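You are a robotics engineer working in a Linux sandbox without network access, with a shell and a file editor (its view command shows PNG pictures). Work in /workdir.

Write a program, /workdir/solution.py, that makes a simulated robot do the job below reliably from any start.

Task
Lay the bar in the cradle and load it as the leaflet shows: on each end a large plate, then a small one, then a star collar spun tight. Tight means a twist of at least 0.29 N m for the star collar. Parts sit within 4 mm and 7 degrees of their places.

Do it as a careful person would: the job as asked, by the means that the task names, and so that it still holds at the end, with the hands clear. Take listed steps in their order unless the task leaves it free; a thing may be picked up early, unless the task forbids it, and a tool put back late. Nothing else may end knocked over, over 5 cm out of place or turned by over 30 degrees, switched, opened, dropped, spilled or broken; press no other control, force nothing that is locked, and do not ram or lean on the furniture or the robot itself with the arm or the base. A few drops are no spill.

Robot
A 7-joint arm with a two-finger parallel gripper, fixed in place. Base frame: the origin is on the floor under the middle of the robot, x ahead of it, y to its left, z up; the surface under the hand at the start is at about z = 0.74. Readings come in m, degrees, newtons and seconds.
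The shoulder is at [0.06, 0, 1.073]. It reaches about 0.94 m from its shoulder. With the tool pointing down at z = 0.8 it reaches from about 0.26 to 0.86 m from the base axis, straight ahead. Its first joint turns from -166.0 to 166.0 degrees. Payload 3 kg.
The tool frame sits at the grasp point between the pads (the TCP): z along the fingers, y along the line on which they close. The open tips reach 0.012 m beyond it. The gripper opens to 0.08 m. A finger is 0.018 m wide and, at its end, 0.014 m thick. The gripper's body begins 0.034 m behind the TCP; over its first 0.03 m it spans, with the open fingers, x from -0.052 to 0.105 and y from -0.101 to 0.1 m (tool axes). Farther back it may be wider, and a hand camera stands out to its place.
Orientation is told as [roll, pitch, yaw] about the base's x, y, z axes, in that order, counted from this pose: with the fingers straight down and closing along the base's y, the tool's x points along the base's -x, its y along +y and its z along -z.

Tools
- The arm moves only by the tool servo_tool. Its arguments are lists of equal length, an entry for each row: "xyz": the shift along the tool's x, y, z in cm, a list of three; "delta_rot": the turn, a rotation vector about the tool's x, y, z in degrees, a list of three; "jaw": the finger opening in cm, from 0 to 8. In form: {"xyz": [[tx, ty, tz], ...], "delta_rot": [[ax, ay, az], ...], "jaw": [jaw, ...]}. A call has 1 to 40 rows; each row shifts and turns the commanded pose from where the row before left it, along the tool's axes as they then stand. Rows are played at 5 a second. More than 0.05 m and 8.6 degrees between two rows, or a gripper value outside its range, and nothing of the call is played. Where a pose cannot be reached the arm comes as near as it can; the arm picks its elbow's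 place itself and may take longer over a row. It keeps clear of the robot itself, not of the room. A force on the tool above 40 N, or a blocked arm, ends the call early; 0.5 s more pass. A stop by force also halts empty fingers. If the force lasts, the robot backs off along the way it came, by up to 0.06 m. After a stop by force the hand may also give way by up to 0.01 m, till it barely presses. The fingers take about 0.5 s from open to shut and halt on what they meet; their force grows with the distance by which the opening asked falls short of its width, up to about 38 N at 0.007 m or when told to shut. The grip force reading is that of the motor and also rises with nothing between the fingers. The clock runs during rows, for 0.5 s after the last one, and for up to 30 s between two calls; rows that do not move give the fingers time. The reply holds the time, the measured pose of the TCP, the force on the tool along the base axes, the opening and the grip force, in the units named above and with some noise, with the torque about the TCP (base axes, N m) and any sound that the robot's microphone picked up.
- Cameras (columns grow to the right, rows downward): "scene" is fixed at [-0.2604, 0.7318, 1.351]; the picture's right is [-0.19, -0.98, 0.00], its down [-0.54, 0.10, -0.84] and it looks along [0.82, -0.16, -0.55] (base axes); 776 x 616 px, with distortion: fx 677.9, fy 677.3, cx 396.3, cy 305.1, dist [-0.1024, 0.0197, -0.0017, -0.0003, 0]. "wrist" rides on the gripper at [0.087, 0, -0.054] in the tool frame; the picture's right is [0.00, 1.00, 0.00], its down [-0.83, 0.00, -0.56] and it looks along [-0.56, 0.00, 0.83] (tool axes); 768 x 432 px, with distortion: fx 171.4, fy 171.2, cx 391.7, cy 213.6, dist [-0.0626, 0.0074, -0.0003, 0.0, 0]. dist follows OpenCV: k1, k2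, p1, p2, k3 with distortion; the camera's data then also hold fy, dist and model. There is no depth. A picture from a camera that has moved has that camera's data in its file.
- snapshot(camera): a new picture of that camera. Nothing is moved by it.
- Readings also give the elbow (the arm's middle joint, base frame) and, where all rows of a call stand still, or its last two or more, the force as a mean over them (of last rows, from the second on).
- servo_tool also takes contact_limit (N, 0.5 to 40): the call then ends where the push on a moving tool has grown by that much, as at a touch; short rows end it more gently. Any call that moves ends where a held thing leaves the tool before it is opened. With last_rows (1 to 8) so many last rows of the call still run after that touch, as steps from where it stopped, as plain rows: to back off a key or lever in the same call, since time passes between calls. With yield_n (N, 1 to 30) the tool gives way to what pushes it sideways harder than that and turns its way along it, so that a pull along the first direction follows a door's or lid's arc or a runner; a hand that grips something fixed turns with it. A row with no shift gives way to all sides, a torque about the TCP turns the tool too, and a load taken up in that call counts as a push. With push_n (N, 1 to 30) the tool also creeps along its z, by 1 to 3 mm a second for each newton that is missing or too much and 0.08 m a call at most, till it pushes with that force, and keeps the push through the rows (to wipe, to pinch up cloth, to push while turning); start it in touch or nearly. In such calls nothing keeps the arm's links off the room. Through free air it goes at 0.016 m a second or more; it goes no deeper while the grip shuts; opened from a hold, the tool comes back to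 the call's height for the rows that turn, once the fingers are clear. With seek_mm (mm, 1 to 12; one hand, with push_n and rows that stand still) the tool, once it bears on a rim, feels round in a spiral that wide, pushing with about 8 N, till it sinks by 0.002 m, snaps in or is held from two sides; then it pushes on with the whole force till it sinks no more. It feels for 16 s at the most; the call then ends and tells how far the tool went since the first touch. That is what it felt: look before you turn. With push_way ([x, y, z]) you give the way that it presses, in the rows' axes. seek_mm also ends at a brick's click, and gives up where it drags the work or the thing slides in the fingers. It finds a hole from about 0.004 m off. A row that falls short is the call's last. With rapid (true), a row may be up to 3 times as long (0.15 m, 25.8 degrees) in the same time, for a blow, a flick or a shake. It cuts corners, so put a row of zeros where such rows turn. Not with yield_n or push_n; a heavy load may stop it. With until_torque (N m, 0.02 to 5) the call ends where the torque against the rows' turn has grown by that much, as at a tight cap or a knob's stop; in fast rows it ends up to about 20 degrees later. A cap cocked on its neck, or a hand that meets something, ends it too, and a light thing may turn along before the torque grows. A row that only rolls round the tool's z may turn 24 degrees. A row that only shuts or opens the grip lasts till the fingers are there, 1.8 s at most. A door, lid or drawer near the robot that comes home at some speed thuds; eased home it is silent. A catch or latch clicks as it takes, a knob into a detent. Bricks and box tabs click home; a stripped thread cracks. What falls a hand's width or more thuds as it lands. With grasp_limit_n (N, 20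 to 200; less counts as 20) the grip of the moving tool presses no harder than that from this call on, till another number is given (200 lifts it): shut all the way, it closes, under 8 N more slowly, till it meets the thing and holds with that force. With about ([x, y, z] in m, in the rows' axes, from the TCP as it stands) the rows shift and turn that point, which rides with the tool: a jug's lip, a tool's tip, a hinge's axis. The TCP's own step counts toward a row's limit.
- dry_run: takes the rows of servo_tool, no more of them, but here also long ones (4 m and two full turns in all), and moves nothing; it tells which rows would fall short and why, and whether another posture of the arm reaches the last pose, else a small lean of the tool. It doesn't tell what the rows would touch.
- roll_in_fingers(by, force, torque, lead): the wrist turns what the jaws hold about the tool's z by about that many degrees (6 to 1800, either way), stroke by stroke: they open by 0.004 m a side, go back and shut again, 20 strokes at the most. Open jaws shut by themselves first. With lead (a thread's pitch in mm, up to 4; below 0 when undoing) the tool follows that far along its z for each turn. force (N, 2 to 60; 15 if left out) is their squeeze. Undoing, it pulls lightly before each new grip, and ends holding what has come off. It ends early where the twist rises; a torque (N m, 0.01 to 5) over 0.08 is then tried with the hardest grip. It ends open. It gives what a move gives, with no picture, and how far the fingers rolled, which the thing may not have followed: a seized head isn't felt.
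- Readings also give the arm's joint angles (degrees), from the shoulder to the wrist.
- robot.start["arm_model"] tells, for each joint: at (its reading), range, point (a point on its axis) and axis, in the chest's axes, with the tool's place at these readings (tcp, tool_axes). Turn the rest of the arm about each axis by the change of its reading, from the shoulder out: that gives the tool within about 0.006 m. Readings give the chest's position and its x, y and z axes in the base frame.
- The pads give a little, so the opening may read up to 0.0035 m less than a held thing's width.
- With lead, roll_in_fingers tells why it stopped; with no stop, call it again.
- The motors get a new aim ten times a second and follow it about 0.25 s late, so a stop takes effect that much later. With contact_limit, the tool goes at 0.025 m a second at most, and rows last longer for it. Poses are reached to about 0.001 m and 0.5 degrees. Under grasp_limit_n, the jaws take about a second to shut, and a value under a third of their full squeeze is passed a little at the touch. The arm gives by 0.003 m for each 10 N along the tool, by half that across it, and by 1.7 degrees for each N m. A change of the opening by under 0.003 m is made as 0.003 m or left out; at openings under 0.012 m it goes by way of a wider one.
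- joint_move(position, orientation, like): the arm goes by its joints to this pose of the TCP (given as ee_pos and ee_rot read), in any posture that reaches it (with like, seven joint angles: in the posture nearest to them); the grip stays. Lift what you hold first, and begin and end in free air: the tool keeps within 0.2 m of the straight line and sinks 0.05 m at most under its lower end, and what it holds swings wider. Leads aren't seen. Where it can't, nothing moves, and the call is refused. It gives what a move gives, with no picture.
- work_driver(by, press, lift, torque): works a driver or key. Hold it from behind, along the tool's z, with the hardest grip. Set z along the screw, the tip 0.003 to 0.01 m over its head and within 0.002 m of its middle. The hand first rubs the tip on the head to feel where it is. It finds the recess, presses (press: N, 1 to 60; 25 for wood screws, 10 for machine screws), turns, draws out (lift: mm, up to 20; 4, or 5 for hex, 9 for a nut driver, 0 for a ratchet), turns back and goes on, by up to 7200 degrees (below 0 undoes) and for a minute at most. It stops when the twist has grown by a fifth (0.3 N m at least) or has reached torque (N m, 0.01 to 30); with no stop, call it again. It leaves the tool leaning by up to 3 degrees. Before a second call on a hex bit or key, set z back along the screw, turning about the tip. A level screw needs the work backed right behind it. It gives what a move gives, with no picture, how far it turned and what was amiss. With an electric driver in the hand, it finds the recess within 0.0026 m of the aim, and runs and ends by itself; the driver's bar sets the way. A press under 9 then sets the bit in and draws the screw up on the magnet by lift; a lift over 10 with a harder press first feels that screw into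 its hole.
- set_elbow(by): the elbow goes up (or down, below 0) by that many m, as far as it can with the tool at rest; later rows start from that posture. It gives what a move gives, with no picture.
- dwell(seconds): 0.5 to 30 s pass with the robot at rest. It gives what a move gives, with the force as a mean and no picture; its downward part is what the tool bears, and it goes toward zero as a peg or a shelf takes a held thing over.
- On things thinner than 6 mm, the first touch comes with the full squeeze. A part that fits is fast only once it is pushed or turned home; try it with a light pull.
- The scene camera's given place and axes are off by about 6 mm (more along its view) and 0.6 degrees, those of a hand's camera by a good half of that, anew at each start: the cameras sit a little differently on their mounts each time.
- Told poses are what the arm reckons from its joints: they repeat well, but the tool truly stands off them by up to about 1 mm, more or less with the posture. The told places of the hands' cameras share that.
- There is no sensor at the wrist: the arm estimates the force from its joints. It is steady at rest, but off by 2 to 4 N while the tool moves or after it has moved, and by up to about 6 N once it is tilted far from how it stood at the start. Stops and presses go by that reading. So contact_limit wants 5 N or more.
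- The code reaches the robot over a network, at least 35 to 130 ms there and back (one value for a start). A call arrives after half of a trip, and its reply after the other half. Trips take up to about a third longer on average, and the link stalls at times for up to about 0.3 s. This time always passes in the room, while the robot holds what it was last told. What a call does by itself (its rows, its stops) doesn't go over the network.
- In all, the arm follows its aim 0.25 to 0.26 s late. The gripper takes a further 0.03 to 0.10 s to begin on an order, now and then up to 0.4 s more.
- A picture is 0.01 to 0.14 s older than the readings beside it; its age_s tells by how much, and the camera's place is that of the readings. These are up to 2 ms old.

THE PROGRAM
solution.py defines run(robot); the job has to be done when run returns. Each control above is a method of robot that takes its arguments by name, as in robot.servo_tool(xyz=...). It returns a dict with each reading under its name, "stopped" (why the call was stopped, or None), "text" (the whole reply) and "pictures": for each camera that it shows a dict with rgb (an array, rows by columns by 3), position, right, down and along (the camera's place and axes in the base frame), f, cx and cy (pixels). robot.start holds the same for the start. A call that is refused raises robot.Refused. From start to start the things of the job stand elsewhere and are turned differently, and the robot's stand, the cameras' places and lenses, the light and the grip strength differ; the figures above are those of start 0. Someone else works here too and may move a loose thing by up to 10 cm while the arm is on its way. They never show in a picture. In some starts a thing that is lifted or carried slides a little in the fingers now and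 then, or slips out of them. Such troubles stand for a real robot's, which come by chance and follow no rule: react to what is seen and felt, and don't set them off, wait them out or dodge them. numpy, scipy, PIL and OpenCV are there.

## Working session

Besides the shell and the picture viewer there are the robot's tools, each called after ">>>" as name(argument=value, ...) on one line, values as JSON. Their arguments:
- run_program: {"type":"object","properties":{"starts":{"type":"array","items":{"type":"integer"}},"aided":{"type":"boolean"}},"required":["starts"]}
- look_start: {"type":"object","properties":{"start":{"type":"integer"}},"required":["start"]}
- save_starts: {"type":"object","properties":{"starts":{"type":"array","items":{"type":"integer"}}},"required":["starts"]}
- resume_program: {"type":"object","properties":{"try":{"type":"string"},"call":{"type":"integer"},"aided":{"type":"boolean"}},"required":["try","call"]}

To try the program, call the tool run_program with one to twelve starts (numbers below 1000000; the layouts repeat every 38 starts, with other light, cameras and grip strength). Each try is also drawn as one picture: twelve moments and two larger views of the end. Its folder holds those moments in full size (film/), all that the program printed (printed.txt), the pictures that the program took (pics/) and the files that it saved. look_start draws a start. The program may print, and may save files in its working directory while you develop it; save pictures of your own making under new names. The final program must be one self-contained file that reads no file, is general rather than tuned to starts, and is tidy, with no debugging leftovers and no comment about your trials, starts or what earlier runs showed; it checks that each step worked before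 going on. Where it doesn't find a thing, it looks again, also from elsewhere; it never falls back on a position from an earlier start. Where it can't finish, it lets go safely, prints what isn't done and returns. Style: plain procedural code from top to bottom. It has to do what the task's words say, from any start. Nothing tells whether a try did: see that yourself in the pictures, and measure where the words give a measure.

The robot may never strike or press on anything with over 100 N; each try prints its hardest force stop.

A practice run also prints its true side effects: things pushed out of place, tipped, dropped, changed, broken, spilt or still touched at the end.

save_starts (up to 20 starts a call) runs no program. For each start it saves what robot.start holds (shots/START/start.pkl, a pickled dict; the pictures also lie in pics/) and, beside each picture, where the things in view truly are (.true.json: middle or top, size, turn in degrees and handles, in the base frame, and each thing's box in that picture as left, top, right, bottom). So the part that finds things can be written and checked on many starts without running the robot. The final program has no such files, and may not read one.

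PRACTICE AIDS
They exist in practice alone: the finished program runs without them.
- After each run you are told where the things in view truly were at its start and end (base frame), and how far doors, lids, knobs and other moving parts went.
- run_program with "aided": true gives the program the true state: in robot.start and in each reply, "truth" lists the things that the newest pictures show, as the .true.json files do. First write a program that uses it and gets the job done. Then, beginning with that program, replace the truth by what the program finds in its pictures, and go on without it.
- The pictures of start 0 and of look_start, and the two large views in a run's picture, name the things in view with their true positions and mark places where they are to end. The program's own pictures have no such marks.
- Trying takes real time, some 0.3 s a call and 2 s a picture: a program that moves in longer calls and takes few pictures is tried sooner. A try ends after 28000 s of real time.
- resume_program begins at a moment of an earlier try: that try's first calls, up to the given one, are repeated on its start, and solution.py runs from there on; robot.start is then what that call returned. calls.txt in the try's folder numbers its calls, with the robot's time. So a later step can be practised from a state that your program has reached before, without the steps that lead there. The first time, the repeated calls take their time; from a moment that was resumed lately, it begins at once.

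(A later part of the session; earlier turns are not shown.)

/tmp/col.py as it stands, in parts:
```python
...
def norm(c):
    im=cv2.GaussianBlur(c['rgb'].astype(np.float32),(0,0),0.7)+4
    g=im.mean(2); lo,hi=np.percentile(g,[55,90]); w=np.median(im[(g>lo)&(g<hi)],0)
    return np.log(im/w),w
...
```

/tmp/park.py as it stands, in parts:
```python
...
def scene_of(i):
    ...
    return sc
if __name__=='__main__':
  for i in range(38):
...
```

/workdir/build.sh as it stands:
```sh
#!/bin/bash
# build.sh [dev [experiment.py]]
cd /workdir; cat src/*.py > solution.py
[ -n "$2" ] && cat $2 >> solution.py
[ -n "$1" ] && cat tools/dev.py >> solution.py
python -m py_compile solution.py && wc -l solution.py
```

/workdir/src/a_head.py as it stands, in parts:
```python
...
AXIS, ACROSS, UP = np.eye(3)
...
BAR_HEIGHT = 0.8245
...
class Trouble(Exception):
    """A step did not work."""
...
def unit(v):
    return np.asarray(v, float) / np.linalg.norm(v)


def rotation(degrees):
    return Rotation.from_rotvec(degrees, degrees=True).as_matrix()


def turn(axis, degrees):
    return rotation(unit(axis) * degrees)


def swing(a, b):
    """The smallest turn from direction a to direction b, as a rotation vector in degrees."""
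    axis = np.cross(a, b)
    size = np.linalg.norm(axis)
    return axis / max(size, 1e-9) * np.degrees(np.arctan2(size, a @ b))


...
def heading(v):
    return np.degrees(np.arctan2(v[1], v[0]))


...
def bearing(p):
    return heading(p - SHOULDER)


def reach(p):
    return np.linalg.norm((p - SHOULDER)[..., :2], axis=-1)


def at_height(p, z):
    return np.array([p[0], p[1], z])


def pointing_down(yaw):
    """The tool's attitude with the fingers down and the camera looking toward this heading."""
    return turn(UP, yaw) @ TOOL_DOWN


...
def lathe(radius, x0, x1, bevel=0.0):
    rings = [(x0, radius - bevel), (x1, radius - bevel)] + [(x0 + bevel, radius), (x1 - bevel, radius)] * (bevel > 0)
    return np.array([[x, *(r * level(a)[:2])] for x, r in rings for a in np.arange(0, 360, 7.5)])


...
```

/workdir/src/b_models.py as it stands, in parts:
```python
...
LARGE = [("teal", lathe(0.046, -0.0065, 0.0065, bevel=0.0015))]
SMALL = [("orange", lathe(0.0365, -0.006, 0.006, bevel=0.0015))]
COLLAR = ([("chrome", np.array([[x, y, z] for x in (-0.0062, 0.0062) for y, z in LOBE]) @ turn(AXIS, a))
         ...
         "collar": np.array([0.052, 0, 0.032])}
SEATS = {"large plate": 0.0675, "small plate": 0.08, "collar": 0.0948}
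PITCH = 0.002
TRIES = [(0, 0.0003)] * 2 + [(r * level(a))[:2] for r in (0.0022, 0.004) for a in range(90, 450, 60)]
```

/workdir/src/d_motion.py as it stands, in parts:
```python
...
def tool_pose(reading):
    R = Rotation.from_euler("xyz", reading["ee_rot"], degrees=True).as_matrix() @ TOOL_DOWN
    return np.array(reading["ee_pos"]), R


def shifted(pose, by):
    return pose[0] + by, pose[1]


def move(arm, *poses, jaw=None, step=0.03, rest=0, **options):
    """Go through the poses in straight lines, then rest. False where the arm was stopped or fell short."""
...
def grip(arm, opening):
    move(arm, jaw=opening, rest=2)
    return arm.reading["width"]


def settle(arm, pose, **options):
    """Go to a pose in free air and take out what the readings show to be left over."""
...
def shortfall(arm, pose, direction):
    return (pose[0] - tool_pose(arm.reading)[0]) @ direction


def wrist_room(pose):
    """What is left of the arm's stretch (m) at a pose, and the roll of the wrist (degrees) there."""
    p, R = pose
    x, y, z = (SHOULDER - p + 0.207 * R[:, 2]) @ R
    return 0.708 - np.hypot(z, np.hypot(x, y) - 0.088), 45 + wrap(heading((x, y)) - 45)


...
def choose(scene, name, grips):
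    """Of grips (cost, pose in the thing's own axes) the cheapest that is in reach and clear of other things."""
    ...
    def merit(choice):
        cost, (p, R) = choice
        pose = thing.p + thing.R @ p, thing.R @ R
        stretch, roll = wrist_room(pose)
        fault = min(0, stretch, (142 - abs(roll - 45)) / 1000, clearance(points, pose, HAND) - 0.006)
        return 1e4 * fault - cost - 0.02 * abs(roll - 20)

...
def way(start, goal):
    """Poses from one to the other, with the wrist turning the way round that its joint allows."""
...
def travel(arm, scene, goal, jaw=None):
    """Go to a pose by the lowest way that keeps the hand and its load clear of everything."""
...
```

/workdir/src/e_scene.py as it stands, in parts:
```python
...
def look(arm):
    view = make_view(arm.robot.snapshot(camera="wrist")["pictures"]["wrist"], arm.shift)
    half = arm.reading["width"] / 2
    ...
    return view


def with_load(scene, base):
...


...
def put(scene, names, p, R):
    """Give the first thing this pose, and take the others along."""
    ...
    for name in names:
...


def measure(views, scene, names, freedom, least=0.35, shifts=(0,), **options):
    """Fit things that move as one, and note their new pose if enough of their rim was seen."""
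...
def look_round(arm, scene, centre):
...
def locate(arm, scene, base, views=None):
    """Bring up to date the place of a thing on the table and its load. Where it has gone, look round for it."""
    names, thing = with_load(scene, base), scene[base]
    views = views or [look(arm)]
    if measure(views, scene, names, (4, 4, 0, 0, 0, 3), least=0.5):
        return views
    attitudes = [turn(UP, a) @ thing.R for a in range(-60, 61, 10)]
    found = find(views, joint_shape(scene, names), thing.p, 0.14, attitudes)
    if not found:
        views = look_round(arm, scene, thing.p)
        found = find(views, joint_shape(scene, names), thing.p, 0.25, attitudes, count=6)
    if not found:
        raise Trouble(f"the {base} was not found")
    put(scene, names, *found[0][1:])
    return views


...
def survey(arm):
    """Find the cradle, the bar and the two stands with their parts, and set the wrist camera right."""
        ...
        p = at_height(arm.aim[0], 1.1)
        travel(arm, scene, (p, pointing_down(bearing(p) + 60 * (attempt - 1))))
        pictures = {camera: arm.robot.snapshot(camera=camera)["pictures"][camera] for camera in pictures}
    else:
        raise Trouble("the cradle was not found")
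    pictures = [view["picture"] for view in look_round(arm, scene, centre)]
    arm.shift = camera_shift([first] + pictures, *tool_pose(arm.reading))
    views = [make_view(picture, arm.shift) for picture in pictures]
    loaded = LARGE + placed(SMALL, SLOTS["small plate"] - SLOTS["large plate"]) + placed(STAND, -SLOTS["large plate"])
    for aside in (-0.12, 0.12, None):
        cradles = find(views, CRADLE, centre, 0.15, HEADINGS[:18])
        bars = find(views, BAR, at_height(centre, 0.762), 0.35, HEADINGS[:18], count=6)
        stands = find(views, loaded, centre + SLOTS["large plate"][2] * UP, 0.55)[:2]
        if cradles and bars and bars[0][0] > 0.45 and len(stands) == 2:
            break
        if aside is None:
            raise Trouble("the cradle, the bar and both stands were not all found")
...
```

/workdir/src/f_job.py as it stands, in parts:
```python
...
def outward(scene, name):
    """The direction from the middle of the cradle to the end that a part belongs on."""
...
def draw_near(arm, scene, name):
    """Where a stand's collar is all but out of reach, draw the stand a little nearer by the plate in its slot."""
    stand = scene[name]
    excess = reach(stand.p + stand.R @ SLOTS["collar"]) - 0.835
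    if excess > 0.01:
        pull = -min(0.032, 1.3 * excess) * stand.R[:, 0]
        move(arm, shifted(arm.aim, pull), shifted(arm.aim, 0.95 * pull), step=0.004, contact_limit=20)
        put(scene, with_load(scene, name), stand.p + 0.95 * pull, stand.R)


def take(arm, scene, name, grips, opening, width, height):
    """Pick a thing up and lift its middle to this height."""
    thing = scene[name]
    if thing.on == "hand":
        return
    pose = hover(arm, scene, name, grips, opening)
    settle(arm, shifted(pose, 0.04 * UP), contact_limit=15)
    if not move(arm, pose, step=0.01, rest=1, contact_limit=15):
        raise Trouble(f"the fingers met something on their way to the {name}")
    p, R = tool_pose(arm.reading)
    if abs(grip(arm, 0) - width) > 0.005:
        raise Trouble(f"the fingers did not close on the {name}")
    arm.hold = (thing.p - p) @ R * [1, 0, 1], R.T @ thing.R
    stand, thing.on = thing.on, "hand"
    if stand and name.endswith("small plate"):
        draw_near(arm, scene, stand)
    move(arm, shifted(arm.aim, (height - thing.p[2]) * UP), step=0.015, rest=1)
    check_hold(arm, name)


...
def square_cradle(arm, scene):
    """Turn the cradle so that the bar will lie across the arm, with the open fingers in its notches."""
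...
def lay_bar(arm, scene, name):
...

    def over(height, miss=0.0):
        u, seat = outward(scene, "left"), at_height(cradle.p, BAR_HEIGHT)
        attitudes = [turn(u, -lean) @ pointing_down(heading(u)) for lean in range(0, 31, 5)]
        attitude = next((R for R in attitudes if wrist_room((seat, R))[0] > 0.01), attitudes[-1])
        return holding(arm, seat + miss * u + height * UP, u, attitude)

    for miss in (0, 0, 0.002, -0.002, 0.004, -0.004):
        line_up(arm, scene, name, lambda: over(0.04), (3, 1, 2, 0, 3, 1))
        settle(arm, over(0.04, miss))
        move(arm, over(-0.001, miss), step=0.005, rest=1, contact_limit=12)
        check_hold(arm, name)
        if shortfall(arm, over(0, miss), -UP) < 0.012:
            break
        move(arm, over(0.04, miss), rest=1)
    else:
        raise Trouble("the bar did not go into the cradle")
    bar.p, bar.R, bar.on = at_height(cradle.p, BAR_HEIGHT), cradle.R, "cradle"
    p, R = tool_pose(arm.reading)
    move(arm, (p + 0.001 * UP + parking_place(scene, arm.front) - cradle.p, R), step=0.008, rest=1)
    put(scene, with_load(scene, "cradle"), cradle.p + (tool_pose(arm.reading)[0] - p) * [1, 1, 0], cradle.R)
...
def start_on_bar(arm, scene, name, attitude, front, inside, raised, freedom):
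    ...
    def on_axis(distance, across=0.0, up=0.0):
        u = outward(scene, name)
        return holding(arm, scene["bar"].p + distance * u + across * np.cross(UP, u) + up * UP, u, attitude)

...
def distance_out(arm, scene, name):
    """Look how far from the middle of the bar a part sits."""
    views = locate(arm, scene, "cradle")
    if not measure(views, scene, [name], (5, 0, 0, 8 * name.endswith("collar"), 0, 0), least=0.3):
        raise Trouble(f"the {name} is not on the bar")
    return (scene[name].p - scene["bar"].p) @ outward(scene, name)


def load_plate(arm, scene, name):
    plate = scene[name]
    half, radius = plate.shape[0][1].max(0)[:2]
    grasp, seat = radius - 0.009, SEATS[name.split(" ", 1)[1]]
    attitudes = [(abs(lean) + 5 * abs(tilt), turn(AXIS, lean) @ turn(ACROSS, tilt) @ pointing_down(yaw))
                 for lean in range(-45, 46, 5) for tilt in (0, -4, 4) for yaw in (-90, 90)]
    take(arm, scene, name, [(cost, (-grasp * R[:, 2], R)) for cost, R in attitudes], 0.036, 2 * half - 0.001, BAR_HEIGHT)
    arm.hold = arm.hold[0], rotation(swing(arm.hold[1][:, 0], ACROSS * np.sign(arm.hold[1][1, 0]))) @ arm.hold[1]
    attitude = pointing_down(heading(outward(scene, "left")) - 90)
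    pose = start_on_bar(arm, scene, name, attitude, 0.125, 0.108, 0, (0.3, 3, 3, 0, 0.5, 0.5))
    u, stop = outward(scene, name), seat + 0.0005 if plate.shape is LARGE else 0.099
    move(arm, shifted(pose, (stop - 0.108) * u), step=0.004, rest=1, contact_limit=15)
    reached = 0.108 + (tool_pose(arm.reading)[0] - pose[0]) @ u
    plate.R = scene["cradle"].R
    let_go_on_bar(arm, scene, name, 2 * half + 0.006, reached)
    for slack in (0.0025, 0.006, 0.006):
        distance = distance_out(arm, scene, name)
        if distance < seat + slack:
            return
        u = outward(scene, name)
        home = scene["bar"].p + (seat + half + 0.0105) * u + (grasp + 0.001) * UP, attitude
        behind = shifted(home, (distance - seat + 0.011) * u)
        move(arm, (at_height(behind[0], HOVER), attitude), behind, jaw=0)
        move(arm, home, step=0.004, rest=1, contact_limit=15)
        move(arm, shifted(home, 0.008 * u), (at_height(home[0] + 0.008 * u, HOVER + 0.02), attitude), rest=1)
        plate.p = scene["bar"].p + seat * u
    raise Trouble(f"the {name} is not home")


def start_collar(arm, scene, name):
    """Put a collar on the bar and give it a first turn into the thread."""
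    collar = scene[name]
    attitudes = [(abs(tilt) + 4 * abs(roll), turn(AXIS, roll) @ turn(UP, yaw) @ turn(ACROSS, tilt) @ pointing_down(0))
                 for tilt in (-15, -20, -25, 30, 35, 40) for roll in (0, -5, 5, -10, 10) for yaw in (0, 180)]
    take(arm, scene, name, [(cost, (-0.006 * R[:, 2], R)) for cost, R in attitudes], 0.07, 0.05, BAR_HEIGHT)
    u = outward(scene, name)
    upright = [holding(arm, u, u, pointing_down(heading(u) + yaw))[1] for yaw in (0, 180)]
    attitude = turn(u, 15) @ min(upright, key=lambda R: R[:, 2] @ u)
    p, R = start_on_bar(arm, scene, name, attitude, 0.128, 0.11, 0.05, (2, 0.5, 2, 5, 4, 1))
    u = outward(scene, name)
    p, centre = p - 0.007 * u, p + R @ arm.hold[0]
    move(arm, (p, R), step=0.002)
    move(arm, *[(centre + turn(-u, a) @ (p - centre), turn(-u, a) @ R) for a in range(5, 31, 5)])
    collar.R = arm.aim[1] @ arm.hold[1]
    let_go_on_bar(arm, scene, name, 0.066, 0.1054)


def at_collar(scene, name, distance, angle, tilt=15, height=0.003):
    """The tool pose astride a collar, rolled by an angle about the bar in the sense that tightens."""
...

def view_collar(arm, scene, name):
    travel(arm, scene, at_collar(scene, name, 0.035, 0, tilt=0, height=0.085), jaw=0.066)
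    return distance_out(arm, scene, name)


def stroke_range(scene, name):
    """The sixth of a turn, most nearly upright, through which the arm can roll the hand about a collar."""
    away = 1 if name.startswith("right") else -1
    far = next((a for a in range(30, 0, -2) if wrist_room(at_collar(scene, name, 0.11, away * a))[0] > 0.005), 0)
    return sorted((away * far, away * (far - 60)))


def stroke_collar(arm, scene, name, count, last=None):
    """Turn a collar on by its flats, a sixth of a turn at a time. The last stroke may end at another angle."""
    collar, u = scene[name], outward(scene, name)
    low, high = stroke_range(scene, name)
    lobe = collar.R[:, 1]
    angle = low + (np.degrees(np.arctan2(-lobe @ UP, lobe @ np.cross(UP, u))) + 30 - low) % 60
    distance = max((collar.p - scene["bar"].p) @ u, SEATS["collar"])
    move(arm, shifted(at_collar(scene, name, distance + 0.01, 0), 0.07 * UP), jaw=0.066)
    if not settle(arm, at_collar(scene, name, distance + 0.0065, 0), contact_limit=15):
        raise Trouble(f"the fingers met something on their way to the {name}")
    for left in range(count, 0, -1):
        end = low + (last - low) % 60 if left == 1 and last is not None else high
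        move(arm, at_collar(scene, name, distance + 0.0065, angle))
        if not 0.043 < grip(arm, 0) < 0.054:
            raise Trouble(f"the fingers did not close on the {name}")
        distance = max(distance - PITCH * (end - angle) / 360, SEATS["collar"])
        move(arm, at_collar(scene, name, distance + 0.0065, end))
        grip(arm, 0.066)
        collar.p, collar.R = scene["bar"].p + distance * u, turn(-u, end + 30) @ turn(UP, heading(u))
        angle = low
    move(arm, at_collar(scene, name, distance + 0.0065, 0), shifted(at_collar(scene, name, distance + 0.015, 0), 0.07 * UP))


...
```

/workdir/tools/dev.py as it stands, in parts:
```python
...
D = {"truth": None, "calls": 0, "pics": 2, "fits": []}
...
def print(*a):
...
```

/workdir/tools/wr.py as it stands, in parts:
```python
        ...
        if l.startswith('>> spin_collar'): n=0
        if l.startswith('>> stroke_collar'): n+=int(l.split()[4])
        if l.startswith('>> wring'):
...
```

View /workdir/out/m.png

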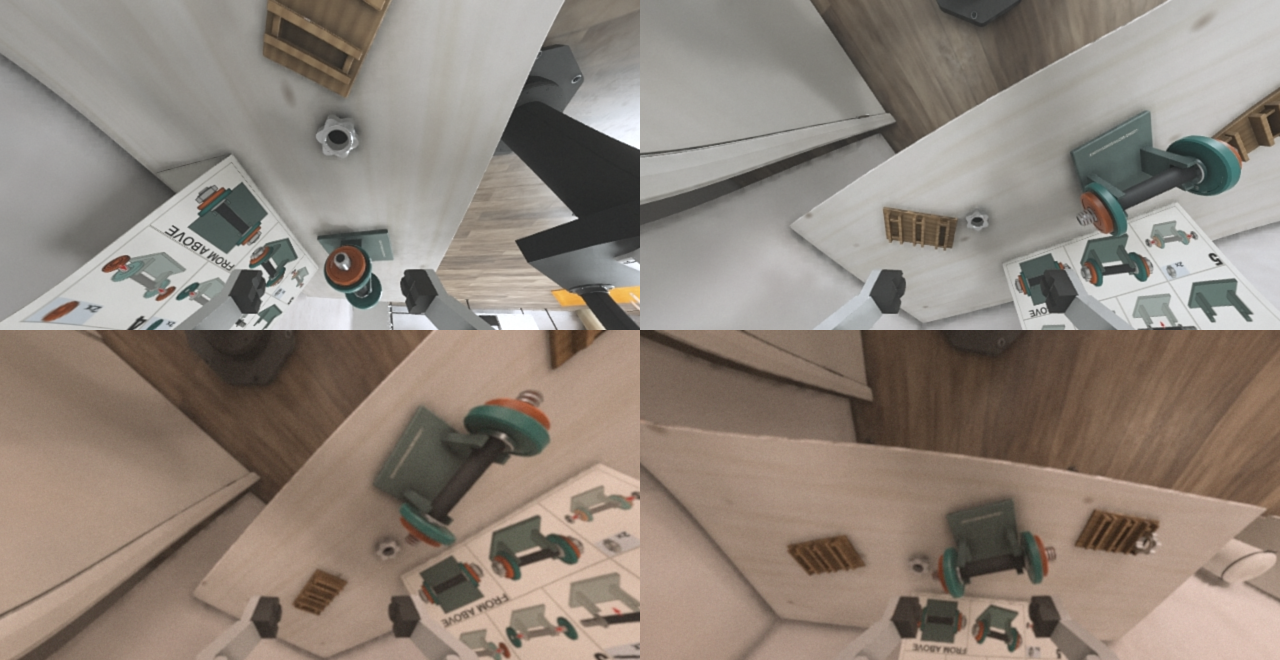

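```bash
cd /workdir && cat > tools/sub.py <<'E'
def sub(f,a,b):
    s=open(f).read(); assert s.count(a)==1,(f,a,s.count(a)); open(f,'w').write(s.replace(a,b))
def between(f,a,b,new):
    s=open(f).read(); i=s.index(a); j=s.index(b,i) if b else len(s); open(f,'w').write(s[:i]+new+s[j:])
E
python - <<'E'
exec(open('tools/sub.py').read())
f='src/b_models.py'
sub(f,'lathe(0.0365, -0.006, 0.006, bevel=0.0015)','lathe(0.036, -0.0058, 0.0058, bevel=0.0015)')
sub(f,'"collar": 0.0948','"collar": 0.0945')
f='src/e_scene.py'
sub(f,'(4, 4, 0, 0, 0, 3), least=0.5)','(4, 4, 0, 0, 0, 3), least=0.42)')
f='src/d_motion.py'
sub(f,'fault = min(0, stretch, ','fault = min(0, stretch + 0.004, ')
f='src/f_job.py'
sub(f,'''    arm.hold = (thing.p - p) @ R * [1, 0, 1], R.T @ thing.R
''','''    axis = thing.R[:, 0] @ R
    squared = axis * (ACROSS if abs(axis[1]) > 0.7 else 1 - ACROSS)
    arm.hold = (thing.p - p) @ R * [1, 0, 1], rotation(swing(axis, unit(squared))) @ R.T @ thing.R
''')
sub(f,'''    arm.hold = arm.hold[0], rotation(swing(arm.hold[1][:, 0], ACROSS * np.sign(arm.hold[1][1, 0]))) @ arm.hold[1]
''','')
sub(f,'(3, 1, 2, 0, 3, 1))','(3, 0.3, 2, 0, 3, 0))')
sub(f,'step=0.005, rest=1, contact_limit=12)\n        check_hold','step=0.005, rest=1, contact_limit=20)\n        check_hold')
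sub(f,'-UP) < 0.012','-UP) < 0.009')
sub(f,'if excess > 0.01:','if excess > 0.003:')
sub(f,'-min(0.032, 1.3 * excess)','-min(0.032, 0.01 + 1.2 * excess)')
between(f,'    attitudes = [(abs(tilt) + 4 * abs(roll)','    u = outward','''    attitudes = [(tilt, roll, turn(AXIS, roll) @ turn(UP, yaw) @ turn(ACROSS, -tilt) @ pointing_down(0))
                 for tilt in (15, 20, 25) for roll in (0, -5, 5, -10, 10) for yaw in (0, 180)]
    grips = [(tilt + 4 * abs(roll), (-(0.0025 + 0.00035 * abs(roll)) * R[:, 2], R)) for tilt, roll, R in attitudes]
    take(arm, scene, name, grips, 0.07, 0.05, BAR_HEIGHT)
''')
between(f,'def view_collar','def stroke_range','''def view_end(arm, scene, name):
    travel(arm, scene, at_collar(scene, name, 0.035, 0, tilt=0, height=0.085), jaw=0.066)


''')
between(f,'def stroke_collar','def run','''def stroke_collar(arm, scene, name, ends):
    """Turn a collar on by its flats, a sixth of a turn at most at a time, in strokes that end at these angles."""
    collar, u = scene[name], outward(scene, name)
    low, _ = stroke_range(scene, name)
    flats = np.degrees(np.arctan2(-collar.R[2, 1], collar.R[:, 1] @ np.cross(UP, u))) + 30
    distance = max((collar.p - scene["bar"].p) @ u, SEATS["collar"])
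    move(arm, shifted(at_collar(scene, name, distance + 0.01, 0), 0.07 * UP), jaw=0.066)
    if not settle(arm, at_collar(scene, name, distance + 0.0065, 0), contact_limit=15):
        raise Trouble(f"the fingers met something on their way to the {name}")
    for end in ends:
        angle = low + (flats - low + 1) % 60 - 1
        end = max(end, angle)
        move(arm, at_collar(scene, name, distance + 0.0065, angle))
        if not 0.043 < grip(arm, 0) < 0.054:
            raise Trouble(f"the fingers did not close on the {name}")
        distance = max(distance - PITCH * (end - angle) / 360, SEATS["collar"])
        move(arm, at_collar(scene, name, distance + 0.0065, end))
        flats = end + 30 * (arm.reading["width"] > 0.0487)
        grip(arm, 0.066)
        collar.p, collar.R = scene["bar"].p + distance * u, turn(-u, flats + 30) @ turn(UP, heading(u))
    move(arm, at_collar(scene, name, distance + 0.0065, 0),
         shifted(at_collar(scene, name, distance + 0.015, 0), 0.07 * UP))
    return flats == ends[-1]


def wring_collar(arm, scene, name, angle, height):
    """Push down with one finger on a lobe and one on the far rim of the small plate, so that the bar cannot
    turn along. Gives the least twist (N m) that the push and the squeeze have put on the collar."""
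    stack = [name.replace("collar", kind) for kind in SEATS]
    view_end(arm, scene, name)
    views = locate(arm, scene, "cradle")
    u = outward(scene, name)
    for part, seat in zip(stack, SEATS.values()):
        scene[part].p = scene["bar"].p + seat * u
    if not measure(views, scene, stack, (4, 2, 0, 0, 0, 0), least=0.25):
        raise Trouble(f"the {name} and its plates do not show on the bar")
    roll = turn(-u, angle)
    across, up = roll @ np.cross(UP, u), roll @ UP
    R = roll @ turn(UP, -9) @ turn(np.cross(UP, u), 20) @ pointing_down(heading(u) + 180)
    p = scene[name].p - 0.001 * u - 0.0055 * across + height * up
    move(arm, (p + 0.01 * u + 0.05 * up, R), (p + 0.01 * u + 0.022 * up, R), jaw=0.078)
    settle(arm, (p + 0.012 * up, R))
    move(arm, (p, R), step=0.005, rest=1)
    free, push = np.array(arm.reading["force"]), 0
    if 0.057 < grip(arm, 0) < 0.067:
        for depth in np.arange(0.002, 0.022, 0.002):
            move(arm, (p - depth * up - 0.3 * depth * across, R), rest=1)
            push = max(push, (arm.reading["force"] - free) @ up)
            if push > 20 or shortfall(arm, (p, R), -up) < -0.01:
                break
        move(arm, tool_pose(arm.reading), rest=1)
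    squeeze = arm.reading["grip_force"]
    grip(arm, 0.078)
    move(arm, (p + 0.01 * u + 0.05 * up, R))
    return 0.024 * push - 0.001 * squeeze


def spin_collar(arm, scene, name):
    """Run a collar down its thread to the plates, then wring it till it has borne the twist several times."""
    for batch in range(7):
        view_end(arm, scene, name)
        if distance_out(arm, scene, name) < SEATS["collar"] + 0.003 and batch >= 3:
            break
        stroke_collar(arm, scene, name, [stroke_range(scene, name)[1]] * 14)
    else:
        raise Trouble(f"the {name} does not run down to the plates")
    twists = []
    for height in (0.008, 0.009, 0.007, 0.01) * 2:
        low, high = stroke_range(scene, name)
        if stroke_collar(arm, scene, name, [high, high, low + 21]):
            twists.append(wring_collar(arm, scene, name, low + 30, height))
        if sum(twist > 1.3 * TIGHT for twist in twists) == 3:
            break
    if sum(twist > TIGHT for twist in twists) < 2:
        raise Trouble(f"the {name} is not tight")


''')
sub(f,'''(5, 0, 0, 8 * name.endswith("collar"), 0, 0), least=0.3)''','''(5, 0, 0, 8 * name.endswith("collar"), 0, 0), least=0.25)''')
sub('src/b_models.py','PITCH = 0.002\n','PITCH = 0.002\nTIGHT = 0.29\n')
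E
sed -i 's/n+=int(l.split()\[4\])/n+=1/' tools/wr.py
./build.sh dev tools/exp_batch.py
cat > /tmp/far3.py <<'E'
exec(open('/tmp/park.py').read().split("if __name__")[0]); from ik import *
for i in range(38):
  sc=scene_of(i)
  for side in ('left','right'):
    name=side+' collar'; t=sc[name]; st=sc[side+' stand']; ex=reach(t.p)-0.835; r0=reach(t.p)
    for k in ('large plate','small plate'): sc[f'{side} {k}'].on='hand'
    if ex>0.003: put(sc,with_load(sc,side+' stand'),st.p-0.95*min(0.032,0.01+1.2*ex)*st.R[:,0],st.R)
    A=[(tilt, roll, turn(AXIS, roll) @ turn(UP, yaw) @ turn(ACROSS, -tilt) @ pointing_down(0)) for tilt in (15, 20, 25) for roll in (0, -5, 5, -10, 10) for yaw in (0, 180)]
    G=[(tilt + 4 * abs(roll), (-(0.0025 + 0.00035 * abs(roll)) * R[:, 2], R)) for tilt, roll, R in A]
    g=choose(sc,name,G); k=[j for j,x in enumerate(G) if x[1] is g][0]; pose=t.p+t.R@g[0],t.R@g[1]; wr,ro=wrist_room(pose)
    if A[k][:2]!=(15,0) or wr<0.002:
        e,q=ik(*pose,np.array([bearing(t.p),70,0,50,0,40,-ro],float)); print(i,side,'%.3f->%.3f'%(r0,reach(t.p)),A[k][:2],'wr %.0f roll %.0f ik %.1f'%(wr*1e3,ro,e),q.round().astype(int).tolist())
E
python /tmp/far3.py
```

```text
988 solution.py
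0 right 0.787->0.787 (15, 0) wr -2 roll 98 ik 0.0 [17, 73, 8, 45, 8, 64, -100]
4 left 0.863->0.841 (25, 0) wr -1 roll 56 ik 0.0 [20, 76, 12, 46, 11, 43, -60]
5 left 0.877->0.853 (25, -5) wr 2 roll 48 ik 0.0 [68, 75, 9, 49, 8, 35, -51]
7 left 0.835->0.835 (20, 0) wr 2 roll 45 ik 0.0 [83, 74, 8, 49, 8, 43, -48]
8 left 0.815->0.815 (15, 0) wr 0 roll 63 ik 0.0 [75, 73, 7, 48, 8, 53, -65]
16 left 0.834->0.834 (15, -10) wr -0 roll 79 ik 0.0 [76, 74, 7, 47, 7, 46, -82]
17 left 0.889->0.861 (25, 0) wr -5 roll 28 ik 0.0 [70, 79, 7, 42, 6, 37, -30]
18 left 0.847->0.834 (20, -5) wr 0 roll 66 ik 0.0 [78, 74, 9, 47, 9, 45, -69]
30 right 0.840->0.831 (25, 0) wr -2 roll -66 ik 0.0 [34, 76, -13, 45, -13, 48, 71]
```

```bash
cd /workdir && cat > tools/exp_drop.py <<'E'


class Dropped(Exception): pass
def experiment(robot):
    global start_on_bar, line_up
    arm = SimpleNamespace(robot=robot, reading=robot.start, aim=tool_pose(robot.start), jaw=0.08,
                          shift=np.zeros(3), hold=None)
    scene = survey(arm)
    rng = np.random.default_rng(int(1e4 * abs(arm.aim[0][1])))
    arm.front = scene["bar"].p, scene["bar"].R[:, 0]
    square_cradle(arm, scene)
    real = line_up
    def dropping(arm, scene, name, goal, freedom):
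        poses = way(arm.aim, goal())
        k = int(rng.integers(0, len(poses)))
        (p, R), rows, jaws = arm.aim, [], []
        for i, (g, A) in enumerate(poses[:k + 3]):
            rows.append(((100 * R.T @ (g - p)).round(2).tolist(), Rotation.from_matrix(R.T @ A).as_rotvec(degrees=True).round(2).tolist()))
            p, R = g, A
            jaws.append(0 if i < k else 100 * (arm.reading["width"] + 0.012))
        rows += [([0, 0, 0], [0, 0, 0])] * 2; jaws += [100 * (arm.reading["width"] + 0.012)] * 2
        arm.reading = robot.servo_tool(xyz=[r[0] for r in rows], delta_rot=[r[1] for r in rows], jaw=jaws)
        arm.aim = tool_pose(arm.reading); arm.jaw = jaws[-1] / 100
        raise Dropped("%d of %d" % (k, len(poses)))
    samples = []
    def record(name, how):
        thing = scene[name]; last = arm.aim[0]
        move(arm, (at_height(last, 0.93), arm.aim[1]), jaw=0.08)
        thing.p, thing.on = -UP, None
        before = pickle.dumps(scene)
        far = look_round(arm, scene, last)
        key = {"large plate": "large", "small plate": "small"}.get(name.split(" ", 1)[-1], name.split(" ")[-1])
        T = D["truth"]; T = T["things"] if isinstance(T, dict) else T
        T = [t for t in T if key in t["name"] and min(np.linalg.norm(t["centre"] - o.p) for n, o in scene.items() if o.shape is thing.shape) > 0.01]
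        if not T:
            print(name, how, "not seen"); return None
        t = T[0]; c = np.array(t["centre"])
        print(name, how, "z %.3f tilt %s dist %.3f" % (c[2], t["tilt"], np.linalg.norm((c - last)[:2])))
        close = []
        if reach(c) < 0.8 and c[2] > 0.7:
            for yaw in (-45, 45):
                travel(arm, scene, (at_height(c, 0.91), pointing_down(bearing(c) + yaw)))
                close.append(look(arm))
        pack = lambda V: dict(calls=[v["picture"]["call"] for v in V], fingers=[v["fingers"] for v in V], shift=arm.shift)
        samples.append(dict(name=name, last=last, scene=before, far=pack(far), close=pack(close), true=t, front=arm.front))
        pickle.dump(samples, open("samples.pkl", "wb"))
        thing.p, thing.R = c, turn(UP, t["yaw"] + 90) @ turn(ACROSS, t["tilt"] - 90)
        return t
    try:
        lay_bar(arm, scene, "bar")
        line_up = dropping
        for kind in ("large plate", "small plate", "collar"):
            for side in ("right", "left"):
                name = f"{side} {kind}"
                try: (start_collar if kind == "collar" else load_plate)(arm, scene, name)
                except Dropped as d: record(name, d)
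                except Trouble as t:
                    print(name, "TROUBLE", t); move(arm, (at_height(arm.aim[0], 0.93), arm.aim[1]), jaw=0.08)
                    if scene[name].on == "hand": scene[name].on = None
    except Trouble as t:
        print("TROUBLE", t)
E
./build.sh dev tools/exp_drop.py
```

```text
1021 solution.py
```

>>> run_program(starts=[12,13,14,15,19,21], aided=true)

```text
start 12: the program ran to its end; ended at 251 s after 132 calls; force stops 0; side effects: none; picture: runs/035_start12/film.png
truly, at the start (base frame, m): dumbbell cradle middle [0.577, 0.543, 0.788], turned 73.0 degrees; dumbbell bar middle [0.445, 0.46, 0.762], turned -127.0 degrees; large weight plate middle [0.309, 0.642, 0.794], turned 38.0 degrees; small weight plate middle [0.28, 0.685, 0.784], turned -142.0 degrees; large weight plate middle [0.733, 0.314, 0.794], turned -115.0 degrees; small weight plate middle [0.779, 0.29, 0.784], turned 65.0 degrees; star collar middle [0.247, 0.725, 0.772], turned 121.0 degrees; plate stand middle [0.279, 0.684, 0.751], turned -52.0 degrees
truly, at the end (base frame, m): dumbbell cradle middle [0.532, 0.497, 0.788], turned 139.0 degrees; dumbbell bar middle [0.531, 0.498, 0.825], turned -131.0 degrees; large weight plate middle [0.309, 0.642, 0.794], turned 38.0 degrees; small weight plate middle [0.313, 0.678, 0.785], turned -142.0 degrees; large weight plate middle [0.659, 0.435, 0.786], turned -129.0 degrees; small weight plate middle [0.666, 0.384, 0.777], turned 53.0 degrees; star collar middle [0.247, 0.725, 0.772], turned 159.0 degrees; star collar middle [0.806, 0.275, 0.771], turned 133.0 degrees; plate stand middle [0.279, 0.684, 0.751], turned -52.0 degrees
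right large plate 6 of 7 z 0.786 tilt 90 dist 0.038
left large plate 1 of 7 z 0.794 tilt 90 dist 0.071
right small plate 7 of 9 z 0.777 tilt 90 dist 0.052
left small plate 2 of 8 z 0.785 tilt 90 dist 0.077
right collar 7 of 26 z 0.771 tilt 180 dist 0.070
left collar TROUBLE the fingers met something on their way to the left collar
calls 132 real 275

start 13: the program ran to its end; ended at 57 s after 29 calls; force stops 1, the hardest at 40 N; side effects: bell cradle is still touched; picture: runs/035_start13/film.png
truly, at the start (base frame, m): dumbbell cradle middle [0.441, 0.583, 0.788], turned 36.0 degrees; dumbbell bar middle [0.324, 0.526, 0.762], turned -133.0 degrees; large weight plate middle [0.208, 0.658, 0.794], turned 32.0 degrees; small weight plate middle [0.182, 0.704, 0.784], turned -148.0 degrees; large weight plate middle [0.511, 0.372, 0.794], turned -128.0 degrees; small weight plate middle [0.55, 0.337, 0.784], turned 51.0 degrees; star collar middle [0.154, 0.748, 0.772], turned 115.0 degrees; star collar middle [0.591, 0.305, 0.772], turned -45.0 degrees; plate stand middle [0.181, 0.704, 0.751], turned -58.0 degrees
truly, at the end (base frame, m): dumbbell cradle middle [0.439, 0.585, 0.788], turned -25.0 degrees; dumbbell bar middle [0.323, 0.525, 0.762], turned -133.0 degrees; large weight plate middle [0.208, 0.658, 0.794], turned 32.0 degrees; small weight plate middle [0.182, 0.704, 0.784], turned -148.0 degrees; large weight plate middle [0.511, 0.372, 0.794], turned -128.0 degrees; small weight plate middle [0.55, 0.337, 0.784], turned 51.0 degrees; star collar middle [0.154, 0.748, 0.772], turned 115.0 degrees; star collar middle [0.591, 0.305, 0.772], turned -45.0 degrees; plate stand middle [0.181, 0.704, 0.751],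 turned -58.0 degrees; plate stand middle [0.55, 0.338, 0.751], turned -38.0 degrees; leaflet middle [0.538, 0.808, 0.873], turned -44.0 degrees
TROUBLE the fingers met something on their way to the bar
calls 29 real 72

start 14: the program ran to its end; ended at 258 s after 141 calls; force stops 0; side effects: none; picture: runs/035_start14/film.png
truly, at the start (base frame, m): dumbbell cradle middle [0.412, 0.621, 0.788], turned 132.0 degrees; dumbbell bar middle [0.338, 0.471, 0.762], turned -139.0 degrees; large weight plate middle [0.219, 0.688, 0.794], turned 29.0 degrees; small weight plate middle [0.196, 0.735, 0.784], turned -151.0 degrees; large weight plate middle [0.52, 0.399, 0.794], turned -139.0 degrees; small weight plate middle [0.551, 0.357, 0.784], turned 41.0 degrees; star collar middle [0.17, 0.78, 0.772], turned 113.0 degrees; star collar middle [0.586, 0.319, 0.772], turned -56.0 degrees
truly, at the end (base frame, m): dumbbell cradle middle [0.397, 0.592, 0.788], turned 155.0 degrees; dumbbell bar middle [0.397, 0.592, 0.825], turned -115.0 degrees; large weight plate middle [0.242, 0.664, 0.762], turned -37.0 degrees; small weight plate middle [0.232, 0.603, 0.758], turned 37.0 degrees; large weight plate middle [0.544, 0.506, 0.786], turned -127.0 degrees; small weight plate middle [0.681, 0.52, 0.776], turned 49.0 degrees; star collar middle [0.178, 0.764, 0.771], turned 112.0 degrees; star collar middle [0.636, 0.259, 0.749], turned -51.0 degrees; plate stand middle [0.195, 0.735, 0.751], turned -61.0 degrees; leaflet middle [0.615, 0.758, 0.873], turned -44.0 degrees
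right large plate 4 of 7 z 0.786 tilt 90 dist 0.047
left large plate 5 of 7 z 0.762 tilt 20 dist 0.045
right small plate 1 of 8 z 0.776 tilt 90 dist 0.171
left small plate 5 of 7 z 0.758 tilt 20 dist 0.067
right collar 0 of 10 z 0.749 tilt 0 dist 0.127
left collar 1 of 22 z 0.771 tilt 174 dist 0.009
calls 141 real 263

start 15: the program ran to its end; ended at 317 s after 159 calls; force stops 0; side effects: none; picture: runs/035_start15/film.png
truly, at the start (base frame, m): dumbbell cradle middle [0.55, 0.442, 0.788], turned -57.0 degrees; dumbbell bar middle [0.363, 0.401, 0.762], turned -124.0 degrees; large weight plate middle [0.332, 0.599, 0.794], turned 11.0 degrees; small weight plate middle [0.325, 0.65, 0.784], turned -169.0 degrees; large weight plate middle [0.684, 0.341, 0.794], turned -168.0 degrees; small weight plate middle [0.691, 0.29, 0.784], turned 11.0 degrees; star collar middle [0.314, 0.701, 0.772], turned 95.0 degrees; star collar middle [0.703, 0.239, 0.772], turned -85.0 degrees; plate stand middle [0.324, 0.65, 0.751], turned -79.0 degrees
truly, at the end (base frame, m): dumbbell cradle middle [0.511, 0.462, 0.788], turned -40.0 degrees; dumbbell bar middle [0.51, 0.462, 0.825], turned -130.0 degrees; large weight plate middle [0.385, 0.536, 0.751], turned 126.0 degrees; small weight plate middle [0.393, 0.675, 0.757], turned -127.0 degrees; large weight plate middle [0.612, 0.405, 0.746], turned -14.0 degrees; small weight plate middle [0.71, 0.349, 0.768], turned -145.0 degrees; star collar middle [0.382, 0.605, 0.763], turned -81.0 degrees; star collar middle [0.705, 0.23, 0.776], turned 102.0 degrees; plate stand middle [0.322, 0.651, 0.751], turned -77.0 degrees; leaflet middle [0.631, 0.659, 0.873], turned -44.0 degrees
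right large plate 4 of 7 z 0.746 tilt 0 dist 0.024
left large plate 2 of 7 z 0.751 tilt 175 dist 0.026
right small plate 2 of 7 z 0.768 tilt 0 dist 0.076
left small plate 4 of 7 z 0.759 tilt 23 dist 0.126
right collar 0 of 8 z 0.776 tilt 121 dist 0.056
left collar 15 of 22 z 0.763 tilt 131 dist 0.034
calls 159 real 318

start 19: the program ran to its end; ended at 272 s after 145 calls; force stops 0; side effects: none; picture: runs/035_start19/film.png
truly, at the start (base frame, m): dumbbell cradle middle [0.388, 0.698, 0.788], turned -137.0 degrees; dumbbell bar middle [0.366, 0.538, 0.762], turned -140.0 degrees; large weight plate middle [0.225, 0.635, 0.794], turned 53.0 degrees; small weight plate middle [0.185, 0.668, 0.784], turned -127.0 degrees; large weight plate middle [0.51, 0.337, 0.794], turned -128.0 degrees; small weight plate middle [0.549, 0.302, 0.784], turned 52.0 degrees; star collar middle [0.143, 0.699, 0.772], turned 136.0 degrees; star collar middle [0.59, 0.271, 0.772], turned -45.0 degrees; plate stand middle [0.549, 0.303, 0.751], turned -38.0 degrees
truly, at the end (base frame, m): dumbbell cradle middle [0.398, 0.622, 0.788], turned 163.0 degrees; dumbbell bar middle [0.399, 0.622, 0.825], turned -107.0 degrees; large weight plate middle [0.281, 0.62, 0.783], turned -167.0 degrees; small weight plate middle [0.185, 0.666, 0.784], turned 53.0 degrees; large weight plate middle [0.47, 0.398, 0.751], turned -54.0 degrees; small weight plate middle [0.508, 0.47, 0.746], turned -53.0 degrees; star collar middle [0.215, 0.775, 0.749], turned 126.0 degrees; star collar middle [0.597, 0.211, 0.754], turned 48.0 degrees; plate stand middle [0.186, 0.666, 0.751], turned -37.0 degrees; leaflet middle [0.645, 0.714, 0.873], turned -48.0 degrees
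right large plate 2 of 10 z 0.751 tilt 5 dist 0.066
left large plate 2 of 4 z 0.783 tilt 118 dist 0.039
right small plate 6 of 12 z 0.746 tilt 0 dist 0.041
left small plate 1 of 5 z 0.784 tilt 90 dist 0.071
right collar 2 of 31 z 0.754 tilt 166 dist 0.102
left collar 18 of 25 z 0.749 tilt 180 dist 0.114
calls 145 real 286

start 21: the program ran to its end; ended at 248 s after 132 calls; force stops 0; side effects: none; picture: runs/035_start21/film.png
truly, at the start (base frame, m): dumbbell cradle middle [0.523, 0.452, 0.788], turned -45.0 degrees; dumbbell bar middle [0.418, 0.365, 0.762], turned -129.0 degrees; large weight plate middle [0.35, 0.694, 0.794], turned 57.0 degrees; small weight plate middle [0.308, 0.725, 0.784], turned -123.0 degrees; large weight plate middle [0.626, 0.255, 0.794], turned -160.0 degrees; small weight plate middle [0.641, 0.206, 0.784], turned 20.0 degrees; star collar middle [0.263, 0.752, 0.772], turned 141.0 degrees; star collar middle [0.66, 0.157, 0.772], turned -76.0 degrees; plate stand middle [0.642, 0.206, 0.751], turned -70.0 degrees
truly, at the end (base frame, m): dumbbell cradle middle [0.505, 0.435, 0.788], turned -45.0 degrees; dumbbell bar middle [0.503, 0.436, 0.825], turned -135.0 degrees; large weight plate middle [0.353, 0.62, 0.786], turned 53.0 degrees; small weight plate middle [0.308, 0.721, 0.784], turned 58.0 degrees; large weight plate middle [0.586, 0.345, 0.746], turned -59.0 degrees; small weight plate middle [0.605, 0.285, 0.764], turned -56.0 degrees; star collar middle [0.274, 0.774, 0.771], turned -83.0 degrees; plate stand middle [0.309, 0.722, 0.751], turned -33.0 degrees
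right large plate 2 of 5 z 0.746 tilt 0 dist 0.008
left large plate 3 of 8 z 0.786 tilt 90 dist 0.064
right small plate 3 of 7 z 0.764 tilt 9 dist 0.041
left small plate 1 of 10 z 0.784 tilt 90 dist 0.077
right collar 3 of 9 z 0.749 tilt 180 dist 0.116
left collar 19 of 29 z 0.771 tilt 0 dist 0.056
calls 132 real 271
```

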